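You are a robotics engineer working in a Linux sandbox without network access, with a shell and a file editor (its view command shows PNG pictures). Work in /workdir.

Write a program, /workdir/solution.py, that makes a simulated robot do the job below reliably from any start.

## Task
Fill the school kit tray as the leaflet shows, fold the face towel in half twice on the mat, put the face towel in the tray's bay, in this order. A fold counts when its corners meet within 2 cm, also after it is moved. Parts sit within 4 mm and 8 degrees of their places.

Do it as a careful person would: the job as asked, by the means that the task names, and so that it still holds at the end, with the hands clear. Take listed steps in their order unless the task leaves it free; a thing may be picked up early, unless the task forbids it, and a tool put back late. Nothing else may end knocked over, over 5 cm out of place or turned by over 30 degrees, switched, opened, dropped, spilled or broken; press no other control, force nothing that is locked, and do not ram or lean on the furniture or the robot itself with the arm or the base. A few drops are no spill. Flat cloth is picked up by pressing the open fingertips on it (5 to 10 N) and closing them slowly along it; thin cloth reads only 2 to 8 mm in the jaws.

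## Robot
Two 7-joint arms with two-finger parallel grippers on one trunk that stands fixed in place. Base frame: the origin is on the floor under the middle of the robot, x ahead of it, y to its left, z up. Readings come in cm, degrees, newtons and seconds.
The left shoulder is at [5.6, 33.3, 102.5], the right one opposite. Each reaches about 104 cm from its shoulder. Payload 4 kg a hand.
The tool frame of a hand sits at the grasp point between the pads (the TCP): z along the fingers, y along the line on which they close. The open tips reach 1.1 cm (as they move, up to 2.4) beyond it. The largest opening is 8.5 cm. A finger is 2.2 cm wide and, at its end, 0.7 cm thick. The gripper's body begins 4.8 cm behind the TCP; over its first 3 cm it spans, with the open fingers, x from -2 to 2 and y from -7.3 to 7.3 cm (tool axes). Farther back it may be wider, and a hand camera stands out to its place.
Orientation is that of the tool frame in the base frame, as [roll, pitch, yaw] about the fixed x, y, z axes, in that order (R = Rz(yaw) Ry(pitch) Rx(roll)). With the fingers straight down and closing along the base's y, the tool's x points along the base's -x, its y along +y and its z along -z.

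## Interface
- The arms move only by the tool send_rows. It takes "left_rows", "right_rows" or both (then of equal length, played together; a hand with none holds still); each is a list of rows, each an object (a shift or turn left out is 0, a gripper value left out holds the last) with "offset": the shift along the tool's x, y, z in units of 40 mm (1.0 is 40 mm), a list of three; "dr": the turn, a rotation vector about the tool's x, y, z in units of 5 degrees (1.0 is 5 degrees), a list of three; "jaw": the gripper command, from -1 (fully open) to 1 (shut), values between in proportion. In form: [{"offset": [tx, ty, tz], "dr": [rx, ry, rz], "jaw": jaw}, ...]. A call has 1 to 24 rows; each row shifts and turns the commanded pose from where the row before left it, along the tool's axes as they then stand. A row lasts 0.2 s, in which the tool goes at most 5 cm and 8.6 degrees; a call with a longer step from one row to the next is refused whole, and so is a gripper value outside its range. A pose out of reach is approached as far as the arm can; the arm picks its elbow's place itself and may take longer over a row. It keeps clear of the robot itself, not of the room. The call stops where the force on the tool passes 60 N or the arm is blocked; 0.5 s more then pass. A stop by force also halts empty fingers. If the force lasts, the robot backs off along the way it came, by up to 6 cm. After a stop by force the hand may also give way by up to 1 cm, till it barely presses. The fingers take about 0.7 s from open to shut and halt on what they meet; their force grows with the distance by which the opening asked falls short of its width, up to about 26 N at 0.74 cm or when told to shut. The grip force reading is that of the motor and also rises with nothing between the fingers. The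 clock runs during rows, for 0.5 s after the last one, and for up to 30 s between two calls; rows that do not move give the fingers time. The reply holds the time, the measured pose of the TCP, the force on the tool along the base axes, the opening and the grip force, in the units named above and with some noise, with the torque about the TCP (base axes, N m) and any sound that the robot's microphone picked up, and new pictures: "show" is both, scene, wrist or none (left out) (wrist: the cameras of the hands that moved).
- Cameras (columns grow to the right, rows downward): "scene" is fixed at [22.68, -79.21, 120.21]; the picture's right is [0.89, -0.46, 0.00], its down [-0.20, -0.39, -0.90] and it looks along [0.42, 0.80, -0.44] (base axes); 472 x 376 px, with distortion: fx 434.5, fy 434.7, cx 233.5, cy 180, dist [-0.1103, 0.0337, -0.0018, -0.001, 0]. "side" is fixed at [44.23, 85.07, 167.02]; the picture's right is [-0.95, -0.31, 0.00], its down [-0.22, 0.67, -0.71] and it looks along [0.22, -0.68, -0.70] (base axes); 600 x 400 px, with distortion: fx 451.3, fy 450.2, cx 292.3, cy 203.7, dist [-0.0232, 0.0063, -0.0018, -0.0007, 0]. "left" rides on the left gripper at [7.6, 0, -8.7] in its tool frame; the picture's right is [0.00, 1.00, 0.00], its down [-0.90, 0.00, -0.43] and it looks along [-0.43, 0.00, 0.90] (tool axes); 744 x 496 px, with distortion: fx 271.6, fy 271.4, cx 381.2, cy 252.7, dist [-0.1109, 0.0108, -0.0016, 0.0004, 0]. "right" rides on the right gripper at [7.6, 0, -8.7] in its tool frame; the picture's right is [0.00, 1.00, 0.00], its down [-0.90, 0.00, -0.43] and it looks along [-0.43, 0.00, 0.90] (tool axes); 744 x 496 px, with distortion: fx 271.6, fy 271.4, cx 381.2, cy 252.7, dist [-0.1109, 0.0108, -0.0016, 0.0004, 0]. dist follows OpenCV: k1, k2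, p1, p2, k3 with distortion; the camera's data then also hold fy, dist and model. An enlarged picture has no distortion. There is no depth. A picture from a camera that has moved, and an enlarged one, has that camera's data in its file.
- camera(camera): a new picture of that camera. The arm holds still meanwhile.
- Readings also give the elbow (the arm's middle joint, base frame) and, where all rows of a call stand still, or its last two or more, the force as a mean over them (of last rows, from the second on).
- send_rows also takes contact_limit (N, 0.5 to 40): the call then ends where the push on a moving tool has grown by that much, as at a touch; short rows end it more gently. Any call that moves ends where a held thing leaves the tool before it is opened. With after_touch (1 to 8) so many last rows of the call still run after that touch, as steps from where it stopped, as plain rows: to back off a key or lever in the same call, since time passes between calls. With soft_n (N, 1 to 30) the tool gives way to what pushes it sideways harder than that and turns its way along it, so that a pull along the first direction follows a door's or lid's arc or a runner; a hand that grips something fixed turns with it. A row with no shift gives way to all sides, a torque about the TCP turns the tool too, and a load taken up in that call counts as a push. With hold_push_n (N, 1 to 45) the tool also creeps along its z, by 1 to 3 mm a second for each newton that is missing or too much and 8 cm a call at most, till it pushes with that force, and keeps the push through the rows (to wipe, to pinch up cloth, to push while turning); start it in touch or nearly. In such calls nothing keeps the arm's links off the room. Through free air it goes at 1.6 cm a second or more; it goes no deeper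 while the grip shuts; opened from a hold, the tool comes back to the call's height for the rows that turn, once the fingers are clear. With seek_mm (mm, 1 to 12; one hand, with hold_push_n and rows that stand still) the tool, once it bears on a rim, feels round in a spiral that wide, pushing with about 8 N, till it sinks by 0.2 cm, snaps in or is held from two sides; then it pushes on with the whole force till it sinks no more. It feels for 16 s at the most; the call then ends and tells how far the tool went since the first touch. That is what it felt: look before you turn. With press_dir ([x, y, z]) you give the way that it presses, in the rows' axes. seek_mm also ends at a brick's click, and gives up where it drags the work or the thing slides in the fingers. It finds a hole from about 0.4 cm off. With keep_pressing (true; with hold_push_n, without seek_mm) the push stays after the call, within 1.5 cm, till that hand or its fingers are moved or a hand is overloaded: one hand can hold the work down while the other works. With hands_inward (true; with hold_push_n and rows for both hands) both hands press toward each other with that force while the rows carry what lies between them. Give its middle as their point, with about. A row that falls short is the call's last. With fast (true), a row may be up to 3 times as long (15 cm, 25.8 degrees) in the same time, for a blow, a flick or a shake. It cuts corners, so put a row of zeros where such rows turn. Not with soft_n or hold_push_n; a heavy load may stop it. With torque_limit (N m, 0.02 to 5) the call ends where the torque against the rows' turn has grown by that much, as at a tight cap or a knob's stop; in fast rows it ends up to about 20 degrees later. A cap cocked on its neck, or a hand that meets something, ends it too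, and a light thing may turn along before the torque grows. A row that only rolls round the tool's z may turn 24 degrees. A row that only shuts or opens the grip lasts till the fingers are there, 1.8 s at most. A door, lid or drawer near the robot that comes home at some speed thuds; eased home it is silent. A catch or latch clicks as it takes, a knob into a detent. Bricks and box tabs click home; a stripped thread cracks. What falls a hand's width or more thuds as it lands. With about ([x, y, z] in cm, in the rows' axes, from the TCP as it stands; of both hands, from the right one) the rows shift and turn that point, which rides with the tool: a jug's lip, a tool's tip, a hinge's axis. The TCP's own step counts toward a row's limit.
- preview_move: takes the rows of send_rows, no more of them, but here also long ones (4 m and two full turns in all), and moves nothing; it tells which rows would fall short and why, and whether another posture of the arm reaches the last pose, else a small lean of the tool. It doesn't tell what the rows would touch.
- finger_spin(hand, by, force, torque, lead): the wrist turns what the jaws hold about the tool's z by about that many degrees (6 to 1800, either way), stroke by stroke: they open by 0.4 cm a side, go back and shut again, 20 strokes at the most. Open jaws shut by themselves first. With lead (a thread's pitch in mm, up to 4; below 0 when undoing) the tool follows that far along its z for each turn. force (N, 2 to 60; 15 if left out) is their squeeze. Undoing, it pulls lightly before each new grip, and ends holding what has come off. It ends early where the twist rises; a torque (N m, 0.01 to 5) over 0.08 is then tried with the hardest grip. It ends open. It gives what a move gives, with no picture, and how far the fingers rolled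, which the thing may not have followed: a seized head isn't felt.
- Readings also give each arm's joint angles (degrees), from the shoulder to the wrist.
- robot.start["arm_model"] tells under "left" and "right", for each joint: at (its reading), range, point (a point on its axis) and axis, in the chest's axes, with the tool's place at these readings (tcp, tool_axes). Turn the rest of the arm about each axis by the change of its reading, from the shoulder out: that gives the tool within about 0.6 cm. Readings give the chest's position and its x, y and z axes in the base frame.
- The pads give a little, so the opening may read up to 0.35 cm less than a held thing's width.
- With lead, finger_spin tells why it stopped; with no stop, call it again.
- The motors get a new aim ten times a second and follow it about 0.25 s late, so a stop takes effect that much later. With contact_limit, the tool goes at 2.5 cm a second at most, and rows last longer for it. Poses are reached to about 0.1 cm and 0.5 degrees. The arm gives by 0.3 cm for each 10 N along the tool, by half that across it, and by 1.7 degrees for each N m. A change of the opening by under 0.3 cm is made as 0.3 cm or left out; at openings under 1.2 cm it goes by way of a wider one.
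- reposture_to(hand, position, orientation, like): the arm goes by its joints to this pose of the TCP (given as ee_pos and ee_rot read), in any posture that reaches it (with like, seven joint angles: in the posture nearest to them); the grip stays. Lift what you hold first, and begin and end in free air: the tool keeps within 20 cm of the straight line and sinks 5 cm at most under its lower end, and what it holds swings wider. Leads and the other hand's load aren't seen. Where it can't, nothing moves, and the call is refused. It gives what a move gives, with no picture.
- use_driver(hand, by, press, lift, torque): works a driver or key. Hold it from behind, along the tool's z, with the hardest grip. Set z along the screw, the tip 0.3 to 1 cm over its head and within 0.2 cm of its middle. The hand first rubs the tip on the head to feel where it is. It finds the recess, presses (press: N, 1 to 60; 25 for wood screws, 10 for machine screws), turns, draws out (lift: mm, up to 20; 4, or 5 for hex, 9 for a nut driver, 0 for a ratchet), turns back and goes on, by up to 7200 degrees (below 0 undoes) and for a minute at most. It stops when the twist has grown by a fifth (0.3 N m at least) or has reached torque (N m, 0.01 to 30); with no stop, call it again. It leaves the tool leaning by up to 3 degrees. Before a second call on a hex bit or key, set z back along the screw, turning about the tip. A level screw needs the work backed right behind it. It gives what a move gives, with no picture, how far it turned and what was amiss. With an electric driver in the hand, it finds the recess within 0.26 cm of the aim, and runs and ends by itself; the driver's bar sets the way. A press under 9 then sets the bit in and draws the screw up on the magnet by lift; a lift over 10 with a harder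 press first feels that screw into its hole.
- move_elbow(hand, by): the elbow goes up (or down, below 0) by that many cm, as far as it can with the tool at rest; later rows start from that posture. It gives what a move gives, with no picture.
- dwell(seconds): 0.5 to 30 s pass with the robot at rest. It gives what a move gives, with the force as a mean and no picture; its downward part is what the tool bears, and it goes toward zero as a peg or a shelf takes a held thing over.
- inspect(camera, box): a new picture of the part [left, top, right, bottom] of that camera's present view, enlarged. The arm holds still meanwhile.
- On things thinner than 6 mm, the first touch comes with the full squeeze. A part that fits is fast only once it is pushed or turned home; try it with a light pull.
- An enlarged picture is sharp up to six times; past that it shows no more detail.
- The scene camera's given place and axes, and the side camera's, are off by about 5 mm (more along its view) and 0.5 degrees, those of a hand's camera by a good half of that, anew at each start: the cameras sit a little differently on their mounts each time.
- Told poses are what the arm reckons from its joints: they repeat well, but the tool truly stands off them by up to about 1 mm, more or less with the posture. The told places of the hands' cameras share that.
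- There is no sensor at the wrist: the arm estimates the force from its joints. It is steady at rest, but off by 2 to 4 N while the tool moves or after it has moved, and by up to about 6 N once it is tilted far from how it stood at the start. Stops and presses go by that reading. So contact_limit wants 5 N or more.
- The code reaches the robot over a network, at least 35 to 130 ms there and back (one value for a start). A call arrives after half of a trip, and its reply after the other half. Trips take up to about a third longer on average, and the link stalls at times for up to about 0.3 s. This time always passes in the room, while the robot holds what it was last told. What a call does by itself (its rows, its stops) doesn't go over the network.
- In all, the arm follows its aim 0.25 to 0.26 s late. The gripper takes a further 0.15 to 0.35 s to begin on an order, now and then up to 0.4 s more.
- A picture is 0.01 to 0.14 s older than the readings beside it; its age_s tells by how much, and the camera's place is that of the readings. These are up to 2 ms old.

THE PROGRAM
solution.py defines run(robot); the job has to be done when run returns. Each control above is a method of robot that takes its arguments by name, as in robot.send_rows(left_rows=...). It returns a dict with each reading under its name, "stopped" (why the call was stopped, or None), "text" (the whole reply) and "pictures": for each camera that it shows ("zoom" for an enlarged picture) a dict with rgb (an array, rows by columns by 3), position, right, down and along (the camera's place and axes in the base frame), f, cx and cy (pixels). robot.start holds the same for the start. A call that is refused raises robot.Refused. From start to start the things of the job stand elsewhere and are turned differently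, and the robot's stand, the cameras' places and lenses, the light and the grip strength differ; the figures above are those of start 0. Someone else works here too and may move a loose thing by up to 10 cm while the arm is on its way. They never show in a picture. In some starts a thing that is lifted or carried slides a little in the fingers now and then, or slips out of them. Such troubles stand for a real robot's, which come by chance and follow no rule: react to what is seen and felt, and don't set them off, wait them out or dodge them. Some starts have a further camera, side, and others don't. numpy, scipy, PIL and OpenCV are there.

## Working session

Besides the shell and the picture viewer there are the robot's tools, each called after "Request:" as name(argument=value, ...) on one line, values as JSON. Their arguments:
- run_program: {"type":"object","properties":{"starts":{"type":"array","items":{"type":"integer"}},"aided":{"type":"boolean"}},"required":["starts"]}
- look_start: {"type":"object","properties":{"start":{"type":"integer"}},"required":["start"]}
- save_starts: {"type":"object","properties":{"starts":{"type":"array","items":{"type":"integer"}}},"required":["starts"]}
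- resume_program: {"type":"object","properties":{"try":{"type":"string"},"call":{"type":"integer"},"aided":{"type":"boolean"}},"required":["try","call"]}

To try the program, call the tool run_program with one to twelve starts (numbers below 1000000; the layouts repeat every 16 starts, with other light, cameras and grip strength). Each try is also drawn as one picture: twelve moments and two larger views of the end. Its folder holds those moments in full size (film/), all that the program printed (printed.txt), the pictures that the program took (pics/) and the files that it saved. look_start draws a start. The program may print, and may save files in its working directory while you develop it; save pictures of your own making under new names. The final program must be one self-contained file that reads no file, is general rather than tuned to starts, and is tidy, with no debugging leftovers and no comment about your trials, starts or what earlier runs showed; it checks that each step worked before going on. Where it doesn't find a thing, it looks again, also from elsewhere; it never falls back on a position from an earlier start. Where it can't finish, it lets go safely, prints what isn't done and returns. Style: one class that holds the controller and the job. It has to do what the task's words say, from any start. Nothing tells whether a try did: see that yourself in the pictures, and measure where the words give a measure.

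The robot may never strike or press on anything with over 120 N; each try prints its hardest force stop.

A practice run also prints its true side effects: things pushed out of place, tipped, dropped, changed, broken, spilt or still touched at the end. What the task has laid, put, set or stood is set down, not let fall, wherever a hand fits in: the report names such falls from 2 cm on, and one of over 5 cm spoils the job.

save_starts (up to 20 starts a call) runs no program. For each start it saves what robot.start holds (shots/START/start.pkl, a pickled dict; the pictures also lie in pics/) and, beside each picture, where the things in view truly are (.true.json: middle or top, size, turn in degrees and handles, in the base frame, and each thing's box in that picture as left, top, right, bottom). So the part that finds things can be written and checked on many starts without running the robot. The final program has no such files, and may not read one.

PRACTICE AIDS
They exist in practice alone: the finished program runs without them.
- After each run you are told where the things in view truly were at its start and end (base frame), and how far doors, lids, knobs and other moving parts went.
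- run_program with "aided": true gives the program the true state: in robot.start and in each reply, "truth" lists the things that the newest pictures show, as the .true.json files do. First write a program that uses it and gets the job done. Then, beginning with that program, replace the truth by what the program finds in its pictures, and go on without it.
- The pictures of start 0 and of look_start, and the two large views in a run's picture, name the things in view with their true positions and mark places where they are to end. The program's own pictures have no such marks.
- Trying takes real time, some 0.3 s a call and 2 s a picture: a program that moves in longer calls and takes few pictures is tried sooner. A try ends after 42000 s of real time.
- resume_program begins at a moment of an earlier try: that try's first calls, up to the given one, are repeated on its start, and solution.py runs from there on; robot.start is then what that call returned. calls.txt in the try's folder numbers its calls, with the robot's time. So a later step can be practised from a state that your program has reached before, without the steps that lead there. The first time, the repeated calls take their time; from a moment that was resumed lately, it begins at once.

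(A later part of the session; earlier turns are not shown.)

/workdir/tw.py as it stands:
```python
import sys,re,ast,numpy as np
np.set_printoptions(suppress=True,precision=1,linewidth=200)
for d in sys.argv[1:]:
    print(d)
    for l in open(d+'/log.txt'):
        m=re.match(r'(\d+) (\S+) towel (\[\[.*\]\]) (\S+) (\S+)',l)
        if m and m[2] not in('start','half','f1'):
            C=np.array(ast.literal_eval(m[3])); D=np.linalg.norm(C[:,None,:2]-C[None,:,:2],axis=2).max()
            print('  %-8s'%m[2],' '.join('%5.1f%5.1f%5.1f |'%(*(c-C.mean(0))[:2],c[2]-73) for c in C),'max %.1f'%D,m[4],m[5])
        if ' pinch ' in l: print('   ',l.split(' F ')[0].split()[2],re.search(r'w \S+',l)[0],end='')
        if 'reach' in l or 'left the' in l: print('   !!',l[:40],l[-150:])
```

Request:
run_program(starts=[5,21,37,53,69,85,101,117,133,149,165,181], aided=true)

```text
start 5: the program ran to its end; ended at 70 s after 37 calls; force stops 0; side effects: none; picture: runs/013_start5/film.png
truly, at the start (base frame, cm): crayon box middle [75.2, 49.1, 77.7], turned -162.0 degrees; yellow squared notebook middle [70.4, 36.2, 80.6], turned -109.0 degrees; eraser middle [61.9, 45.5, 75.8], turned -98.0 degrees; pencil tube middle [59.9, 54.2, 78.0], turned 66.0 degrees; glue stick middle [66.1, 44.6, 77.2], turned -92.0 degrees; highlighter middle [69.6, 49.3, 77.5], turned -86.0 degrees; face towel middle [71.3, 8.2, 73.3], its own corners [[55.7, 24.0, 73.3], [55.6, -6.3, 73.4], [86.0, -6.9, 73.3], [86.0, 23.3, 73.6]], 100% lying open; mat top [71.6, 10.5, 73.0], turned -90.0 degrees; tray's bay top [65.6, -21.0, 73.4], turned -90.0 degrees; kit tray middle [70.6, -21.0, 74.7], turned -90.0 degrees; tall riser middle [18.0, 95.5, 79.0], turned 0.0 degrees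; purple notebook pack middle [17.5, 103.5, 83.9], turned 0.0 degrees; tall riser middle [4.0, 95.5, 79.0], turned 0.0 degrees; blue notebook pack middle [17.5, 109.5, 83.9], turned 0.0 degrees
truly, at the end (base frame, cm): crayon box middle [75.2, 49.1, 77.7], turned -162.0 degrees; yellow squared notebook middle [70.7, 35.9, 80.6], turned -105.0 degrees; eraser middle [61.9, 45.5, 75.8], turned -98.0 degrees; pencil tube middle [59.9, 54.2, 78.0], turned 66.0 degrees; glue stick middle [66.1, 44.6, 77.2], turned -92.0 degrees; highlighter middle [69.6, 49.3, 77.5], turned -86.0 degrees; face towel middle [64.9, -19.4, 74.8], its own corners [[68.9, -9.8, 73.9], [68.7, -10.2, 75.0], [68.2, -11.3, 75.5], [69.6, -10.7, 73.4]], 23% lying open; mat top [71.6, 10.5, 73.0], turned -90.0 degrees; tray's bay top [69.5, -34.2, 73.4], turned -66.0 degrees; kit tray middle [74.0, -32.2, 74.7], turned -66.0 degrees; notebook stand middle [70.8, 36.0, 74.6], turned -105.0 degrees
truly, parts that move: left steel cupboard door turns from 0 (shut) to 105 (open) degrees: 0 at the start, 0 to 0 on the way, 0 at the end
O wipe 0 f1 [-0.5  1.1  0.6] [0.4 1.6 0.5] T 0 0 554

start 21: the program ran to its end; ended at 69 s after 36 calls; force stops 0; side effects: none; picture: runs/013_start21/film.png
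truly, at the start (base frame, cm): crayon box middle [75.2, 49.1, 77.7], turned -162.0 degrees; yellow squared notebook middle [70.4, 36.2, 80.6], turned -109.0 degrees; eraser middle [61.9, 45.5, 75.8], turned -98.0 degrees; pencil tube middle [59.9, 54.2, 78.0], turned 66.0 degrees; glue stick middle [66.1, 44.6, 77.2], turned -92.0 degrees; highlighter middle [69.6, 49.3, 77.5], turned -86.0 degrees; face towel middle [71.3, 8.2, 73.3], its own corners [[55.7, 24.0, 73.3], [55.6, -6.3, 73.4], [86.0, -6.9, 73.3], [86.0, 23.3, 73.6]], 100% lying open; mat top [71.6, 10.5, 73.0], turned -90.0 degrees; tray's bay top [65.6, -21.0, 73.4], turned -90.0 degrees; notebook stand middle [70.4, 36.2, 74.6], turned -109.0 degrees
truly, at the end (base frame, cm): crayon box middle [75.2, 49.1, 77.7], turned -162.0 degrees; yellow squared notebook middle [70.5, 36.1, 80.6], turned -108.0 degrees; eraser middle [61.9, 45.5, 75.8], turned -98.0 degrees; pencil tube middle [59.9, 54.2, 78.0], turned 66.0 degrees; glue stick middle [66.1, 44.6, 77.2], turned -92.0 degrees; highlighter middle [69.6, 49.3, 77.5], turned -86.0 degrees; face towel middle [65.8, -19.7, 75.1], its own corners [[71.5, -12.3, 75.8], [71.2, -12.6, 76.2], [72.5, -14.5, 75.6], [72.1, -11.7, 77.3]], 24% lying open; mat top [71.6, 10.5, 73.0], turned -90.0 degrees; tray's bay top [65.6, -21.0, 73.4], turned -90.0 degrees; kit tray middle [70.6, -21.0, 74.7], turned -90.0 degrees; notebook stand middle [70.5, 36.2, 74.6], turned -108.0 degrees
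truly, parts that move: left steel cupboard door turns from 0 (shut) to 105 (open) degrees: 0 at the start, 0 to 0 on the way, 0 at the end
O wipe 0 f1 [-0.8  1.2  0.7] [0.2 1.4 0.9] T 1 0 578

start 37: the program ran to its end; ended at 70 s after 38 calls; force stops 0; side effects: none; picture: runs/013_start37/film.png
truly, at the start (base frame, cm): crayon box middle [75.2, 49.1, 77.7], turned -162.0 degrees; yellow squared notebook middle [70.4, 36.2, 80.6], turned -109.0 degrees; eraser middle [61.9, 45.5, 75.8], turned -98.0 degrees; pencil tube middle [59.9, 54.2, 78.0], turned 66.0 degrees; glue stick middle [66.1, 44.6, 77.2], turned -92.0 degrees; highlighter middle [69.6, 49.3, 77.5], turned -86.0 degrees; face towel middle [71.3, 8.2, 73.3], its own corners [[55.7, 24.0, 73.3], [55.6, -6.3, 73.4], [86.0, -6.9, 73.3], [86.0, 23.3, 73.6]], 100% lying open; mat top [71.6, 10.5, 73.0], turned -90.0 degrees; tray's bay top [65.6, -21.0, 73.4], turned -90.0 degrees; notebook stand middle [70.4, 36.2, 74.6], turned -109.0 degrees; kit tray middle [70.6, -21.0, 74.7], turned -90.0 degrees
truly, at the end (base frame, cm): crayon box middle [75.2, 49.1, 77.7], turned -162.0 degrees; yellow squared notebook middle [70.4, 36.2, 80.6], turned -109.0 degrees; eraser middle [61.9, 45.5, 75.8], turned -98.0 degrees; pencil tube middle [59.9, 54.2, 78.0], turned 66.0 degrees; glue stick middle [66.1, 44.6, 77.2], turned -92.0 degrees; highlighter middle [69.6, 49.3, 77.5], turned -86.0 degrees; face towel middle [62.6, -19.5, 75.8], its own corners [[72.3, -26.2, 74.0], [69.1, -24.0, 73.7], [67.9, -7.7, 73.4], [70.2, -27.2, 74.7]], 30% lying open; mat top [71.6, 10.5, 73.0], turned -90.0 degrees; tray's bay top [65.6, -21.0, 73.4], turned -90.0 degrees; kit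 tray middle [70.6, -21.0, 74.7], turned -90.0 degrees; notebook stand middle [70.4, 36.2, 74.6], turned -109.0 degrees
truly, parts that move: left steel cupboard door turns from 0 (shut) to 105 (open) degrees: 0 at the start, 0 to 0 on the way, 0 at the end
O wipe 0 f1 [ 2.6 -2.3  0.4] [-0.9 -1.2  1. ] T 2 0 540

start 53: the program ran to its end; ended at 78 s after 38 calls; force stops 0; side effects: none; picture: runs/013_start53/film.png
truly, at the start (base frame, cm): crayon box middle [75.2, 49.1, 77.7], turned -162.0 degrees; yellow squared notebook middle [70.4, 36.2, 80.6], turned -109.0 degrees; eraser middle [61.9, 45.5, 75.8], turned -98.0 degrees; pencil tube middle [59.9, 54.2, 78.0], turned 66.0 degrees; glue stick middle [66.1, 44.6, 77.2], turned -92.0 degrees; highlighter middle [69.6, 49.3, 77.5], turned -86.0 degrees; face towel middle [71.3, 8.2, 73.3], its own corners [[55.7, 24.0, 73.3], [55.6, -6.3, 73.4], [86.0, -6.9, 73.3], [86.0, 23.3, 73.6]], 100% lying open; mat top [71.6, 10.5, 73.0], turned -90.0 degrees; tray's bay top [65.6, -21.0, 73.4], turned -90.0 degrees; tall riser middle [18.0, 95.5, 79.0], turned 0.0 degrees
truly, at the end (base frame, cm): crayon box middle [75.2, 49.1, 77.7], turned -162.0 degrees; yellow squared notebook middle [70.4, 36.2, 80.6], turned -109.0 degrees; eraser middle [61.9, 45.5, 75.8], turned -98.0 degrees; pencil tube middle [59.9, 54.2, 78.0], turned 66.0 degrees; glue stick middle [66.1, 44.6, 77.2], turned -92.0 degrees; highlighter middle [69.6, 49.3, 77.5], turned -86.0 degrees; face towel middle [64.9, -18.8, 75.6], its own corners [[72.6, -27.6, 73.7], [69.9, -28.0, 73.7], [71.0, -9.9, 76.2], [71.3, -27.6, 75.4]], 28% lying open; mat top [71.6, 10.5, 73.0], turned -90.0 degrees; tray's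 bay top [65.6, -21.0, 73.4], turned -90.0 degrees; kit tray middle [70.6, -21.0, 74.7], turned -90.0 degrees; notebook stand middle [70.4, 36.2, 74.6], turned -109.0 degrees
truly, parts that move: left steel cupboard door turns from 0 (shut) to 105 (open) degrees: 0 at the start, 0 to 0 on the way, 0 at the end
O wipe 0 f1 [ 3.2 -3.  -0.3] [-0.1 -1.1  0.3] T 3 0 655

start 69: the program ran to its end; ended at 69 s after 36 calls; force stops 0; side effects: none; picture: runs/013_start69/film.png
truly, at the start (base frame, cm): crayon box middle [75.2, 49.1, 77.7], turned -162.0 degrees; yellow squared notebook middle [70.4, 36.2, 80.6], turned -109.0 degrees; eraser middle [61.9, 45.5, 75.8], turned -98.0 degrees; pencil tube middle [59.9, 54.2, 78.0], turned 66.0 degrees; glue stick middle [66.1, 44.6, 77.2], turned -92.0 degrees; highlighter middle [69.6, 49.3, 77.5], turned -86.0 degrees; face towel middle [71.3, 8.2, 73.3], its own corners [[55.7, 24.0, 73.3], [55.6, -6.3, 73.4], [86.0, -6.9, 73.3], [86.0, 23.3, 73.6]], 100% lying open; mat top [71.6, 10.5, 73.0], turned -90.0 degrees; tray's bay top [65.6, -21.0, 73.4], turned -90.0 degrees; tall riser middle [18.0, 95.5, 79.0], turned 0.0 degrees; purple notebook pack middle [17.5, 103.5, 83.9], turned 0.0 degrees; tall riser middle [4.0, 95.5, 79.0], turned 0.0 degrees; blue notebook pack middle [17.5, 109.5, 83.9], turned 0.0 degrees; kit tray middle [70.6, -21.0, 74.7], turned -90.0 degrees; red notebook pack middle [4.5, 103.5, 83.9], turned 0.0 degrees
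truly, at the end (base frame, cm): crayon box middle [75.2, 49.1, 77.7], turned -162.0 degrees; yellow squared notebook middle [70.7, 36.1, 80.6], turned -105.0 degrees; eraser middle [61.9, 45.5, 75.8], turned -98.0 degrees; pencil tube middle [59.9, 54.2, 78.0], turned 66.0 degrees; glue stick middle [66.1, 44.6, 77.2], turned -92.0 degrees; highlighter middle [69.6, 49.3, 77.5], turned -86.0 degrees; face towel middle [65.5, -19.6, 75.2], its own corners [[70.9, -13.3, 76.7], [69.0, -13.3, 77.8], [69.6, -13.9, 77.7], [71.0, -13.0, 79.1]], 23% lying open; mat top [71.6, 10.5, 73.0], turned -90.0 degrees; tray's bay top [65.8, -22.3, 73.4], turned -88.0 degrees; kit tray middle [70.8, -22.1, 74.7], turned -88.0 degrees; notebook stand middle [70.7, 36.1, 74.6], turned -105.0 degrees
truly, parts that move: left steel cupboard door turns from 0 (shut) to 105 (open) degrees: 0 at the start, 0 to 0 on the way, 0 at the end
O wipe 0 f1 [-0.5  0.3  0.7] [0.1 1.2 0.6] T 0 1 573

start 85: the program ran to its end; ended at 69 s after 36 calls; force stops 0; side effects: none; picture: runs/013_start85/film.png
truly, at the start (base frame, cm): crayon box middle [75.2, 49.1, 77.7], turned -162.0 degrees; yellow squared notebook middle [70.4, 36.2, 80.6], turned -109.0 degrees; eraser middle [61.9, 45.5, 75.8], turned -98.0 degrees; pencil tube middle [59.9, 54.2, 78.0], turned 66.0 degrees; glue stick middle [66.1, 44.6, 77.2], turned -92.0 degrees; highlighter middle [69.6, 49.3, 77.5], turned -86.0 degrees; face towel middle [71.3, 8.2, 73.3], its own corners [[55.7, 24.0, 73.3], [55.6, -6.3, 73.4], [86.0, -6.9, 73.3], [86.0, 23.3, 73.6]], 100% lying open; mat top [71.6, 10.5, 73.0], turned -90.0 degrees; tray's bay top [65.6, -21.0, 73.4], turned -90.0 degrees; tall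 riser middle [18.0, 95.5, 79.0], turned 0.0 degrees; purple notebook pack middle [17.5, 103.5, 83.9], turned 0.0 degrees; tall riser middle [4.0, 95.5, 79.0], turned 0.0 degrees; blue notebook pack middle [17.5, 109.5, 83.9], turned 0.0 degrees; red notebook pack middle [4.5, 103.5, 83.9], turned 0.0 degrees
truly, at the end (base frame, cm): crayon box middle [75.2, 49.1, 77.7], turned -162.0 degrees; yellow squared notebook middle [70.6, 36.0, 80.6], turned -105.0 degrees; eraser middle [61.9, 45.5, 75.8], turned -98.0 degrees; pencil tube middle [59.9, 54.2, 78.0], turned 66.0 degrees; glue stick middle [66.1, 44.6, 77.2], turned -92.0 degrees; highlighter middle [69.6, 49.3, 77.5], turned -86.0 degrees; face towel middle [66.0, -20.1, 75.0], its own corners [[71.1, -12.0, 76.1], [70.3, -12.0, 76.4], [71.0, -13.0, 76.5], [72.1, -12.0, 75.1]], 24% lying open; mat top [71.6, 10.5, 73.0], turned -90.0 degrees; tray's bay top [65.6, -21.3, 73.4], turned -90.0 degrees; kit tray middle [70.6, -21.3, 74.7], turned -90.0 degrees; notebook stand middle [70.6, 36.1, 74.6], turned -105.0 degrees
truly, parts that move: left steel cupboard door turns from 0 (shut) to 105 (open) degrees: 0 at the start, 0 to 0 on the way, 0 at the end
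O wipe 0 f1 [-0.9  1.   0.6] [0.1 1.5 0.6] T 1 1 600

start 101: the program ran to its end; ended at 69 s after 37 calls; force stops 0; side effects: none; picture: runs/013_start101/film.png
truly, at the start (base frame, cm): crayon box middle [75.2, 49.1, 77.7], turned -162.0 degrees; yellow squared notebook middle [70.4, 36.2, 80.6], turned -109.0 degrees; eraser middle [61.9, 45.5, 75.8], turned -98.0 degrees; pencil tube middle [59.9, 54.2, 78.0], turned 66.0 degrees; glue stick middle [66.1, 44.6, 77.2], turned -92.0 degrees; highlighter middle [69.6, 49.3, 77.5], turned -86.0 degrees; face towel middle [71.3, 8.2, 73.3], its own corners [[55.7, 24.0, 73.3], [55.6, -6.3, 73.4], [86.0, -6.9, 73.3], [86.0, 23.3, 73.6]], 100% lying open; mat top [71.6, 10.5, 73.0], turned -90.0 degrees; tray's bay top [65.6, -21.0, 73.4], turned -90.0 degrees; tall riser middle [18.0, 95.5, 79.0], turned 0.0 degrees; purple notebook pack middle [17.5, 103.5, 83.9], turned 0.0 degrees
truly, at the end (base frame, cm): crayon box middle [75.2, 49.1, 77.7], turned -162.0 degrees; yellow squared notebook middle [70.4, 36.2, 80.6], turned -109.0 degrees; eraser middle [61.9, 45.5, 75.8], turned -98.0 degrees; pencil tube middle [59.9, 54.2, 78.0], turned 66.0 degrees; glue stick middle [66.1, 44.6, 77.2], turned -92.0 degrees; highlighter middle [69.6, 49.3, 77.5], turned -86.0 degrees; face towel middle [61.7, -20.3, 75.9], its own corners [[71.4, -26.2, 74.5], [69.1, -27.1, 73.7], [64.9, -8.3, 73.3], [69.6, -26.9, 75.3]], 28% lying open; mat top [71.6, 10.5, 73.0], turned -90.0 degrees; tray's bay top [65.6, -21.0, 73.4], turned -90.0 degrees; kit tray middle [70.6, -21.0, 74.7], turned -90.0 degrees; notebook stand middle [70.4, 36.2, 74.6], turned -109.0 degrees
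truly, parts that move: left steel cupboard door turns from 0 (shut) to 105 (open) degrees: 0 at the start, 0 to 0 on the way, 0 at the end
O wipe 0 f1 [ 2.6 -2.4  0.6] [-1.1 -1.3  0.9] T 2 1 571

start 117: the program ran to its end; ended at 80 s after 38 calls; force stops 0; side effects: none; picture: runs/013_start117/film.png
truly, at the start (base frame, cm): crayon box middle [75.2, 49.1, 77.7], turned -162.0 degrees; yellow squared notebook middle [70.4, 36.2, 80.6], turned -109.0 degrees; eraser middle [61.9, 45.5, 75.8], turned -98.0 degrees; pencil tube middle [59.9, 54.2, 78.0], turned 66.0 degrees; glue stick middle [66.1, 44.6, 77.2], turned -92.0 degrees; highlighter middle [69.6, 49.3, 77.5], turned -86.0 degrees; face towel middle [71.3, 8.2, 73.3], its own corners [[55.7, 24.0, 73.3], [55.6, -6.3, 73.4], [86.0, -6.9, 73.3], [86.0, 23.3, 73.6]], 100% lying open; mat top [71.6, 10.5, 73.0], turned -90.0 degrees; tray's bay top [65.6, -21.0, 73.4], turned -90.0 degrees; kit tray middle [70.6, -21.0, 74.7], turned -90.0 degrees; tall riser middle [18.0, 95.5, 79.0], turned 0.0 degrees
truly, at the end (base frame, cm): crayon box middle [75.2, 49.1, 77.7], turned -162.0 degrees; yellow squared notebook middle [70.4, 36.2, 80.6], turned -109.0 degrees; eraser middle [61.9, 45.5, 75.8], turned -98.0 degrees; pencil tube middle [59.9, 54.2, 78.0], turned 66.0 degrees; glue stick middle [66.1, 44.6, 77.2], turned -92.0 degrees; highlighter middle [69.6, 49.3, 77.5], turned -86.0 degrees; face towel middle [64.6, -20.4, 74.7], its own corners [[72.5, -26.2, 73.7], [69.1, -25.2, 73.7], [68.6, -23.3, 73.7], [70.9, -27.1, 74.8]], 26% lying open; mat top [71.6, 10.5, 73.0], turned -90.0 degrees; tray's bay top [65.6, -21.0, 73.4], turned -90.0 degrees; kit tray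 middle [70.6, -21.0, 74.7], turned -90.0 degrees; notebook stand middle [70.4, 36.2, 74.6], turned -109.0 degrees
truly, parts that move: left steel cupboard door turns from 0 (shut) to 105 (open) degrees: 0 at the start, 0 to 0 on the way, 0 at the end
O wipe 0 f1 [ 2.8 -2.8  0.2] [-0.9 -1.3  0.9] T 3 1 638

start 133: the program ran to its end; ended at 69 s after 36 calls; force stops 0; side effects: none; picture: runs/013_start133/film.png
truly, at the start (base frame, cm): crayon box middle [75.2, 49.1, 77.7], turned -162.0 degrees; yellow squared notebook middle [70.4, 36.2, 80.6], turned -109.0 degrees; eraser middle [61.9, 45.5, 75.8], turned -98.0 degrees; pencil tube middle [59.9, 54.2, 78.0], turned 66.0 degrees; glue stick middle [66.1, 44.6, 77.2], turned -92.0 degrees; highlighter middle [69.6, 49.3, 77.5], turned -86.0 degrees; face towel middle [71.3, 8.2, 73.3], its own corners [[55.7, 24.0, 73.3], [55.6, -6.3, 73.4], [86.0, -6.9, 73.3], [86.0, 23.3, 73.6]], 100% lying open; mat top [71.6, 10.5, 73.0], turned -90.0 degrees; tray's bay top [65.6, -21.0, 73.4], turned -90.0 degrees; kit tray middle [70.6, -21.0, 74.7], turned -90.0 degrees; tall riser middle [18.0, 95.5, 79.0], turned 0.0 degrees
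truly, at the end (base frame, cm): crayon box middle [75.2, 49.1, 77.7], turned -162.0 degrees; yellow squared notebook middle [70.4, 36.2, 80.6], turned -109.0 degrees; eraser middle [61.9, 45.5, 75.8], turned -98.0 degrees; pencil tube middle [59.9, 54.2, 78.0], turned 66.0 degrees; glue stick middle [66.1, 44.6, 77.2], turned -92.0 degrees; highlighter middle [69.6, 49.3, 77.5], turned -86.0 degrees; face towel middle [65.1, -20.2, 75.0], its own corners [[71.2, -12.2, 74.0], [70.3, -12.0, 74.9], [70.2, -13.2, 75.4], [71.1, -12.5, 73.4]], 21% lying open; mat top [71.6, 10.5, 73.0], turned -90.0 degrees; tray's bay top [69.5, -34.3, 73.4], turned -67.0 degrees; kit tray middle [74.1, -32.4, 74.7], turned -67.0 degrees; notebook stand middle [70.4, 36.2, 74.6], turned -109.0 degrees
truly, parts that move: left steel cupboard door turns from 0 (shut) to 105 (open) degrees: 0 at the start, 0 to 0 on the way, 0 at the end
O wipe 0 f1 [0.1 0.1 0.8] [0.6 1.2 0.5] T 0 2 575

start 149: the program ran to its end; ended at 70 s after 36 calls; force stops 0; side effects: none; picture: runs/013_start149/film.png
truly, at the start (base frame, cm): crayon box middle [75.2, 49.1, 77.7], turned -162.0 degrees; yellow squared notebook middle [70.4, 36.2, 80.6], turned -109.0 degrees; eraser middle [61.9, 45.5, 75.8], turned -98.0 degrees; pencil tube middle [59.9, 54.2, 78.0], turned 66.0 degrees; glue stick middle [66.1, 44.6, 77.2], turned -92.0 degrees; highlighter middle [69.6, 49.3, 77.5], turned -86.0 degrees; face towel middle [71.3, 8.2, 73.3], its own corners [[55.7, 24.0, 73.3], [55.6, -6.3, 73.4], [86.0, -6.9, 73.3], [86.0, 23.3, 73.6]], 100% lying open; mat top [71.6, 10.5, 73.0], turned -90.0 degrees; tray's bay top [65.6, -21.0, 73.4], turned -90.0 degrees; notebook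 stand middle [70.4, 36.2, 74.6], turned -109.0 degrees; kit tray middle [70.6, -21.0, 74.7], turned -90.0 degrees
truly, at the end (base frame, cm): crayon box middle [75.2, 49.1, 77.7], turned -162.0 degrees; yellow squared notebook middle [70.6, 36.2, 80.6], turned -107.0 degrees; eraser middle [61.9, 45.5, 75.8], turned -98.0 degrees; pencil tube middle [59.9, 54.2, 78.0], turned 66.0 degrees; glue stick middle [66.1, 44.6, 77.2], turned -92.0 degrees; highlighter middle [69.6, 49.3, 77.5], turned -86.0 degrees; face towel middle [65.7, -20.2, 75.3], its own corners [[71.3, -12.2, 74.7], [70.8, -12.6, 75.4], [70.8, -14.0, 75.8], [71.7, -11.7, 74.4]], 22% lying open; mat top [71.6, 10.5, 73.0], turned -90.0 degrees; tray's bay top [65.6, -21.0, 73.4], turned -90.0 degrees; kit tray middle [70.6, -21.0, 74.7], turned -90.0 degrees; notebook stand middle [70.6, 36.2, 74.6], turned -107.0 degrees
truly, parts that move: left steel cupboard door turns from 0 (shut) to 105 (open) degrees: 0 at the start, 0 to 0 on the way, 0 at the end
O wipe 0 f1 [-0.8  0.5  0.7] [0.5 1.4 0.5] T 1 2 662

start 165: the program ran to its end; ended at 70 s after 38 calls; force stops 0; side effects: none; picture: runs/013_start165/film.png
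truly, at the start (base frame, cm): crayon box middle [75.2, 49.1, 77.7], turned -162.0 degrees; yellow squared notebook middle [70.4, 36.2, 80.6], turned -109.0 degrees; eraser middle [61.9, 45.5, 75.8], turned -98.0 degrees; pencil tube middle [59.9, 54.2, 78.0], turned 66.0 degrees; glue stick middle [66.1, 44.6, 77.2], turned -92.0 degrees; highlighter middle [69.6, 49.3, 77.5], turned -86.0 degrees; face towel middle [71.3, 8.2, 73.3], its own corners [[55.7, 24.0, 73.3], [55.6, -6.3, 73.4], [86.0, -6.9, 73.3], [86.0, 23.3, 73.6]], 100% lying open; mat top [71.6, 10.5, 73.0], turned -90.0 degrees; tray's bay top [65.6, -21.0, 73.4], turned -90.0 degrees; kit tray middle [70.6, -21.0, 74.7], turned -90.0 degrees; tall riser middle [18.0, 95.5, 79.0], turned 0.0 degrees
truly, at the end (base frame, cm): crayon box middle [75.2, 49.1, 77.7], turned -162.0 degrees; yellow squared notebook middle [70.4, 36.2, 80.6], turned -109.0 degrees; eraser middle [61.9, 45.5, 75.8], turned -98.0 degrees; pencil tube middle [59.9, 54.2, 78.0], turned 66.0 degrees; glue stick middle [66.1, 44.6, 77.2], turned -92.0 degrees; highlighter middle [69.6, 49.3, 77.5], turned -86.0 degrees; face towel middle [61.4, -16.9, 75.7], its own corners [[74.2, -23.8, 73.7], [66.9, -5.4, 73.6], [66.0, -4.8, 73.7], [71.3, -26.5, 73.8]], 38% lying open; mat top [71.6, 10.5, 73.0], turned -90.0 degrees; tray's bay top [65.6, -21.0, 73.4], turned -90.0 degrees; kit tray middle [70.6, -21.0, 74.7], turned -90.0 degrees; notebook stand middle [70.4, 36.2, 74.6], turned -109.0 degrees
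truly, parts that move: left steel cupboard door turns from 0 (shut) to 105 (open) degrees: 0 at the start, 0 to 0 on the way, 0 at the end
O wipe 0 f1 [-5.7 -1.7  0.9] [-6.3 -1.   2.2] T 2 2 543

start 181: the program ran to its end; ended at 69 s after 38 calls; force stops 0; side effects: none; picture: runs/013_start181/film.png
truly, at the start (base frame, cm): crayon box middle [75.2, 49.1, 77.7], turned -162.0 degrees; yellow squared notebook middle [70.4, 36.2, 80.6], turned -109.0 degrees; eraser middle [61.9, 45.5, 75.8], turned -98.0 degrees; pencil tube middle [59.9, 54.2, 78.0], turned 66.0 degrees; glue stick middle [66.1, 44.6, 77.2], turned -92.0 degrees; highlighter middle [69.6, 49.3, 77.5], turned -86.0 degrees; face towel middle [71.3, 8.2, 73.3], its own corners [[55.7, 24.0, 73.3], [55.6, -6.3, 73.4], [86.0, -6.9, 73.3], [86.0, 23.3, 73.6]], 100% lying open; mat top [71.6, 10.5, 73.0], turned -90.0 degrees; tray's bay top [65.6, -21.0, 73.4], turned -90.0 degrees; notebook stand middle [70.4, 36.2, 74.6], turned -109.0 degrees
truly, at the end (base frame, cm): crayon box middle [75.2, 49.1, 77.7], turned -162.0 degrees; yellow squared notebook middle [70.4, 36.2, 80.6], turned -109.0 degrees; eraser middle [61.9, 45.5, 75.8], turned -98.0 degrees; pencil tube middle [59.9, 54.2, 78.0], turned 66.0 degrees; glue stick middle [66.1, 44.6, 77.2], turned -92.0 degrees; highlighter middle [69.6, 49.3, 77.5], turned -86.0 degrees; face towel middle [64.4, -18.4, 75.6], its own corners [[72.1, -27.4, 73.7], [69.5, -27.3, 73.7], [70.7, -9.5, 75.9], [71.1, -27.0, 74.6]], 29% lying open; mat top [71.6, 10.5, 73.0], turned -90.0 degrees; tray's bay top [65.6, -21.0, 73.4], turned -90.0 degrees; kit tray middle [70.6, -21.0, 74.7], turned -90.0 degrees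; notebook stand middle [70.4, 36.2, 74.6], turned -109.0 degrees
truly, parts that move: left steel cupboard door turns from 0 (shut) to 105 (open) degrees: 0 at the start, 0 to 0 on the way, 0 at the end
O wipe 0 f1 [ 2.1 -2.1  0.6] [-1.  -1.2  1. ] T 3 2 530
```

```bash
cd /workdir; python3 tw.py runs/013_start{5,69,133,21,85,149,37,101,165,53,117,181} | sed 's/left w [^ ]* *right w [^ ]* *//' | cut -c1-130; python3 - <<'E'
import cv2,glob,numpy as np
ims=[]
for k in (-3,-2,-1):
  for s in (5,69,133,21,85,149,37,101,165,53,117,181):
    f=sorted(glob.glob(f'/workdir/runs/013_start{s}/pics/*_right.png'))[k]; im=cv2.imread(f)
    im=im[20:320,200:520] if k==-1 else im[0:496,107:636]; im=cv2.resize(im,(266,249),interpolation=cv2.INTER_AREA); cv2.putText(im,str(s),(3,14),0,.5,(0,0,0)); ims.append(im)
ims=ims[12:]
cv2.imwrite('/workdir/v/m.png',np.vstack([np.hstack(ims[i:i+6]) for i in (0,12,6,18)]))
E
```

```text
runs/013_start5
    left w 1.08  f2        -0.1  0.8  0.9 |   0.2  0.3  2.2 |  -0.4 -0.8  2.5 |   0.4 -0.2  0.4 | max 1.6 77.9 0.28
    right w 1.93  pinched   -0.0  0.7  0.9 |   0.1  0.3  2.2 |  -0.5 -0.8  2.5 |   0.6 -0.3  0.4 | max 1.6 78.8 0.22
  laid      -0.1  0.8  0.9 |  -0.1  0.3  2.0 |  -0.6 -0.9  2.4 |   0.7 -0.1  0.4 | max 1.8 78.9 0.2
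  end        0.1  0.7  0.9 |  -0.1  0.3  2.0 |  -0.6 -0.8  2.5 |   0.8 -0.2  0.4 | max 1.7 78.2 0.23
runs/013_start69
    left w 0.93  f2        -0.1  0.3  0.9 |  -0.1  0.5  2.1 |  -0.2 -0.8  2.5 |   0.4  0.0  0.4 | max 1.3 77.8 0.27
    right w 1.54  pinched   -0.1  0.3  0.9 |  -0.2  0.5  2.2 |  -0.2 -0.8  2.5 |   0.4  0.0  0.4 | max 1.3 77.9 0.24
  laid       0.7 -0.2  4.5 |  -1.2 -0.0  5.6 |  -0.5 -0.9  5.7 |   0.9  1.2  6.8 | max 2.5 79.8 0.21
  end        0.8  0.1  3.7 |  -1.1  0.1  4.8 |  -0.5 -0.5  4.7 |   0.9  0.4  6.1 | max 2.0 79.1 0.23
runs/013_start133
    left w 0.8  f2         0.4  0.0  1.0 |  -0.1  0.8  2.1 |  -0.4 -0.7  2.4 |   0.2 -0.2  0.4 | max 1.5 77.7 0.27
    right w 2.24  pinched    0.5  0.1  1.0 |  -0.2  0.7  2.4 |  -0.5 -0.6  2.5 |   0.4 -0.2  0.4 | max 1.3 79.1 0.19
  laid       0.5  0.3  1.0 |  -0.5  0.5  2.2 |  -0.5 -0.7  2.5 |   0.5 -0.0  0.4 | max 1.5 79.3 0.17
  end        0.5  0.3  1.0 |  -0.4  0.5  1.9 |  -0.5 -0.7  2.4 |   0.4 -0.0  0.4 | max 1.4 78.8 0.21
runs/013_start21
    left w 0.91  f2        -0.4  0.6  0.8 |   0.0  0.5  2.0 |   0.0 -0.7  2.4 |   0.3 -0.5  0.4 | max 1.4 77.7 0.27
    right w 1.64  pinched   -0.5  0.7  0.8 |   0.0  0.5  2.2 |   0.0 -0.7  2.5 |   0.4 -0.4  0.4 | max 1.5 77.9 0.21
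  laid      -0.4  0.3  3.5 |  -0.4  0.0  4.1 |   0.6 -1.3  3.1 |   0.1  0.9  4.9 | max 2.3 78.4 0.21
  end       -0.3  0.5  2.8 |  -0.6  0.2  3.2 |   0.7 -1.7  2.6 |   0.3  1.1  4.3 | max 2.8 78.4 0.24
runs/013_start85
    left w 1.2  f2        -0.2  0.7  0.9 |  -0.2  0.4  1.9 |  -0.2 -0.8  2.4 |   0.7 -0.3  0.5 | max 1.5 77.8 0.27
    right w 1.72  pinched   -0.2  0.6  0.9 |  -0.3  0.4  2.0 |  -0.2 -0.8  2.5 |   0.8 -0.2  0.5 | max 1.4 77.9 0.23
  laid       0.0  0.3  3.8 |  -0.7  0.1  4.3 |  -0.2 -0.6  4.2 |   0.9  0.2  2.8 | max 1.6 78.5 0.23
  end       -0.0  0.2  3.1 |  -0.8  0.2  3.4 |  -0.1 -0.8  3.5 |   1.0  0.2  2.1 | max 1.8 78.4 0.24
runs/013_start149
    left w 0.84  f2        -0.0  0.4  0.9 |  -0.1  0.6  2.1 |  -0.5 -0.8  2.4 |   0.8 -0.1  0.5 | max 1.5 77.8 0.28
    right w 2.36  pinched    0.0  0.4  1.0 |  -0.2  0.4  2.4 |  -0.6 -0.9  2.5 |   0.8 -0.1  0.5 | max 1.6 78.0 0.19
  laid       0.2  0.1  3.7 |  -0.3  0.2  4.2 |  -0.5 -0.9  4.0 |   0.7  0.4  3.1 | max 1.8 78.5 0.2
  end        0.2  0.4  1.7 |  -0.3  0.0  2.4 |  -0.3 -1.4  2.8 |   0.6  0.9  1.4 | max 2.5 78.8 0.22
runs/013_start37
    left w 0.61  f2         1.3  0.0  1.2 |  -0.5 -0.5  1.0 |   0.4  0.8  0.3 |  -1.3 -0.2  2.1 | max 2.6 76.8 0.27
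    right w 1.04  pinched    1.4  1.3  1.6 |  -0.5 -0.4  0.9 |  -0.1 -2.0  0.4 |  -0.9  1.1  2.1 | max 3.6 77.1 0.25
  lifted    -0.5  0.8 19.4 |  -1.8 -0.6 17.5 |   4.7 -0.3  0.3 |  -2.4  0.1 20.2 | max 7.1 95.3 0.16
  laid       1.9 -3.7  1.9 |  -0.7 -3.9  0.5 |  -1.3 11.7  0.4 |   0.0 -4.2  2.6 | max 16.1 81.0 0.27
  end        2.4 -4.9  1.0 |  -0.8 -2.7  0.7 |  -2.0 13.6  0.4 |   0.3 -5.9  1.7 | max 19.6 80.3 0.3
runs/013_start101
    left w 0.69  f2         1.3  0.0  1.3 |  -0.5 -0.5  1.0 |   0.7  0.8  0.3 |  -1.4 -0.2  2.0 | max 2.7 76.7 0.27
    right w 1.44  pinched    1.5  1.3  2.2 |  -0.4  1.1  1.0 |  -0.1 -3.6  0.3 |  -0.9  1.1  2.3 | max 5.2 78.1 0.25
  lifted    -0.0  2.1 19.7 |  -1.4  1.0 18.5 |   3.4 -3.8  0.3 |  -1.9  0.8 20.0 | max 7.0 95.9 0.15
  laid       2.3 -2.8  2.4 |   0.8 -4.0  1.2 |  -3.4 10.9  0.3 |   0.3 -4.1  2.7 | max 15.5 81.5 0.25
  end        2.7 -4.1  1.5 |   0.3 -5.0  0.7 |  -3.8 13.8  0.3 |   0.8 -4.8  2.3 | max 19.3 81.4 0.28
runs/013_start165
    left w 0.76  f2         4.0  2.3  0.3 |  -2.5 -2.2  0.9 |  -2.6 -0.5  0.3 |   0.9  0.3  1.6 | max 8.0 76.3 0.32
    right w 0.84  pinched    4.6  3.2  1.9 |  -3.2 -3.9  0.7 |  -3.1 -2.2  0.3 |   1.6  3.0  2.6 | max 10.5 77.3 0.27
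  lifted     1.8  4.6 19.7 |  -0.3 -5.2  0.6 |  -0.5 -3.3  0.3 |  -1.1  3.9 20.6 | max 10.0 95.7 0.18
  laid       4.5 -8.3  2.2 |  -2.6  8.4  0.6 |  -3.5  9.0  0.7 |   1.6 -9.1  3.2 | max 19.1 79.0 0.34
  end        4.6 -8.7  0.7 |  -2.7  9.7  0.6 |  -3.6 10.3  0.7 |   1.7-11.4  0.8 | max 22.3 78.9 0.38
runs/013_start53
    left w 0.71  f2         1.5  0.1  1.5 |  -0.4 -0.7  0.7 |  -0.0  0.7  0.3 |  -1.0  0.1  2.2 | max 2.5 76.8 0.28
    right w 0.99  pinched    0.3  1.3  0.7 |  -0.8 -0.3  0.6 |   1.0 -1.3  0.3 |  -0.7  0.4  5.5 | max 2.7 78.5 0.25
  lifted    -2.0  2.1 18.5 |  -3.0  0.5 18.4 |   7.8 -3.8  0.3 |  -2.8  1.3 23.4 | max 11.7 96.4 0.2
  laid       0.3 -2.9  1.3 |  -0.8 -4.5  1.1 |   1.3 11.2  3.3 |  -0.7 -3.8  6.1 | max 15.8 80.5 0.26
  end        1.4 -4.3  0.7 |  -1.3 -4.7  0.7 |  -0.2 13.4  3.2 |   0.1 -4.3  2.4 | max 18.1 80.2 0.28
runs/013_start117
    left w 0.78  f2         1.5 -0.1  1.0 |  -0.4 -0.5  1.0 |   0.5  0.8  0.3 |  -1.5 -0.2  2.0 | max 3.0 76.8 0.27
    right w 1.49  pinched    0.8  0.6  0.3 |  -0.5 -0.5  0.4 |   0.5  0.6  0.3 |  -0.9 -0.9  2.4 | max 2.3 78.1 0.21
  lifted     0.8  0.7 18.2 |  -0.4 -0.5 18.4 |   0.4  0.7 18.2 |  -0.8 -0.9 20.3 | max 2.3 96.1 0.13
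  laid       0.8  0.7  1.0 |  -0.4 -0.5  1.1 |   0.4  0.8  0.9 |  -0.7 -1.0  3.2 | max 2.3 78.9 0.22
  end        2.2 -0.7  0.7 |  -1.2  0.3  0.7 |  -1.7  2.2  0.7 |   0.6 -1.6  1.8 | max 4.9 77.1 0.26
runs/013_start181
    left w 0.67  f2         1.0 -0.1  1.3 |  -0.5 -0.6  0.9 |   0.5  0.6  0.3 |  -0.8 -0.1  2.1 | max 1.8 76.7 0.27
    right w 1.0  pinched   -0.3  1.4  0.8 |  -1.3  0.0  0.8 |   3.0 -2.0  0.3 |  -1.2  0.5  2.2 | max 4.9 77.3 0.24
  lifted    -2.1  1.5 18.9 |  -3.1  0.1 18.9 |   8.4 -2.2  0.3 |  -3.0  0.6 20.4 | max 11.7 95.5 0.19
  laid       0.1 -3.0  1.4 |  -0.9 -4.3  1.4 |   1.7 11.1  2.9 |  -0.8 -3.9  2.9 | max 15.6 80.8 0.25
  end        1.2 -4.6  0.7 |  -1.3 -4.5  0.7 |  -0.1 13.3  2.9 |   0.2 -4.2  1.6 | max 18.0 80.7 0.29
```

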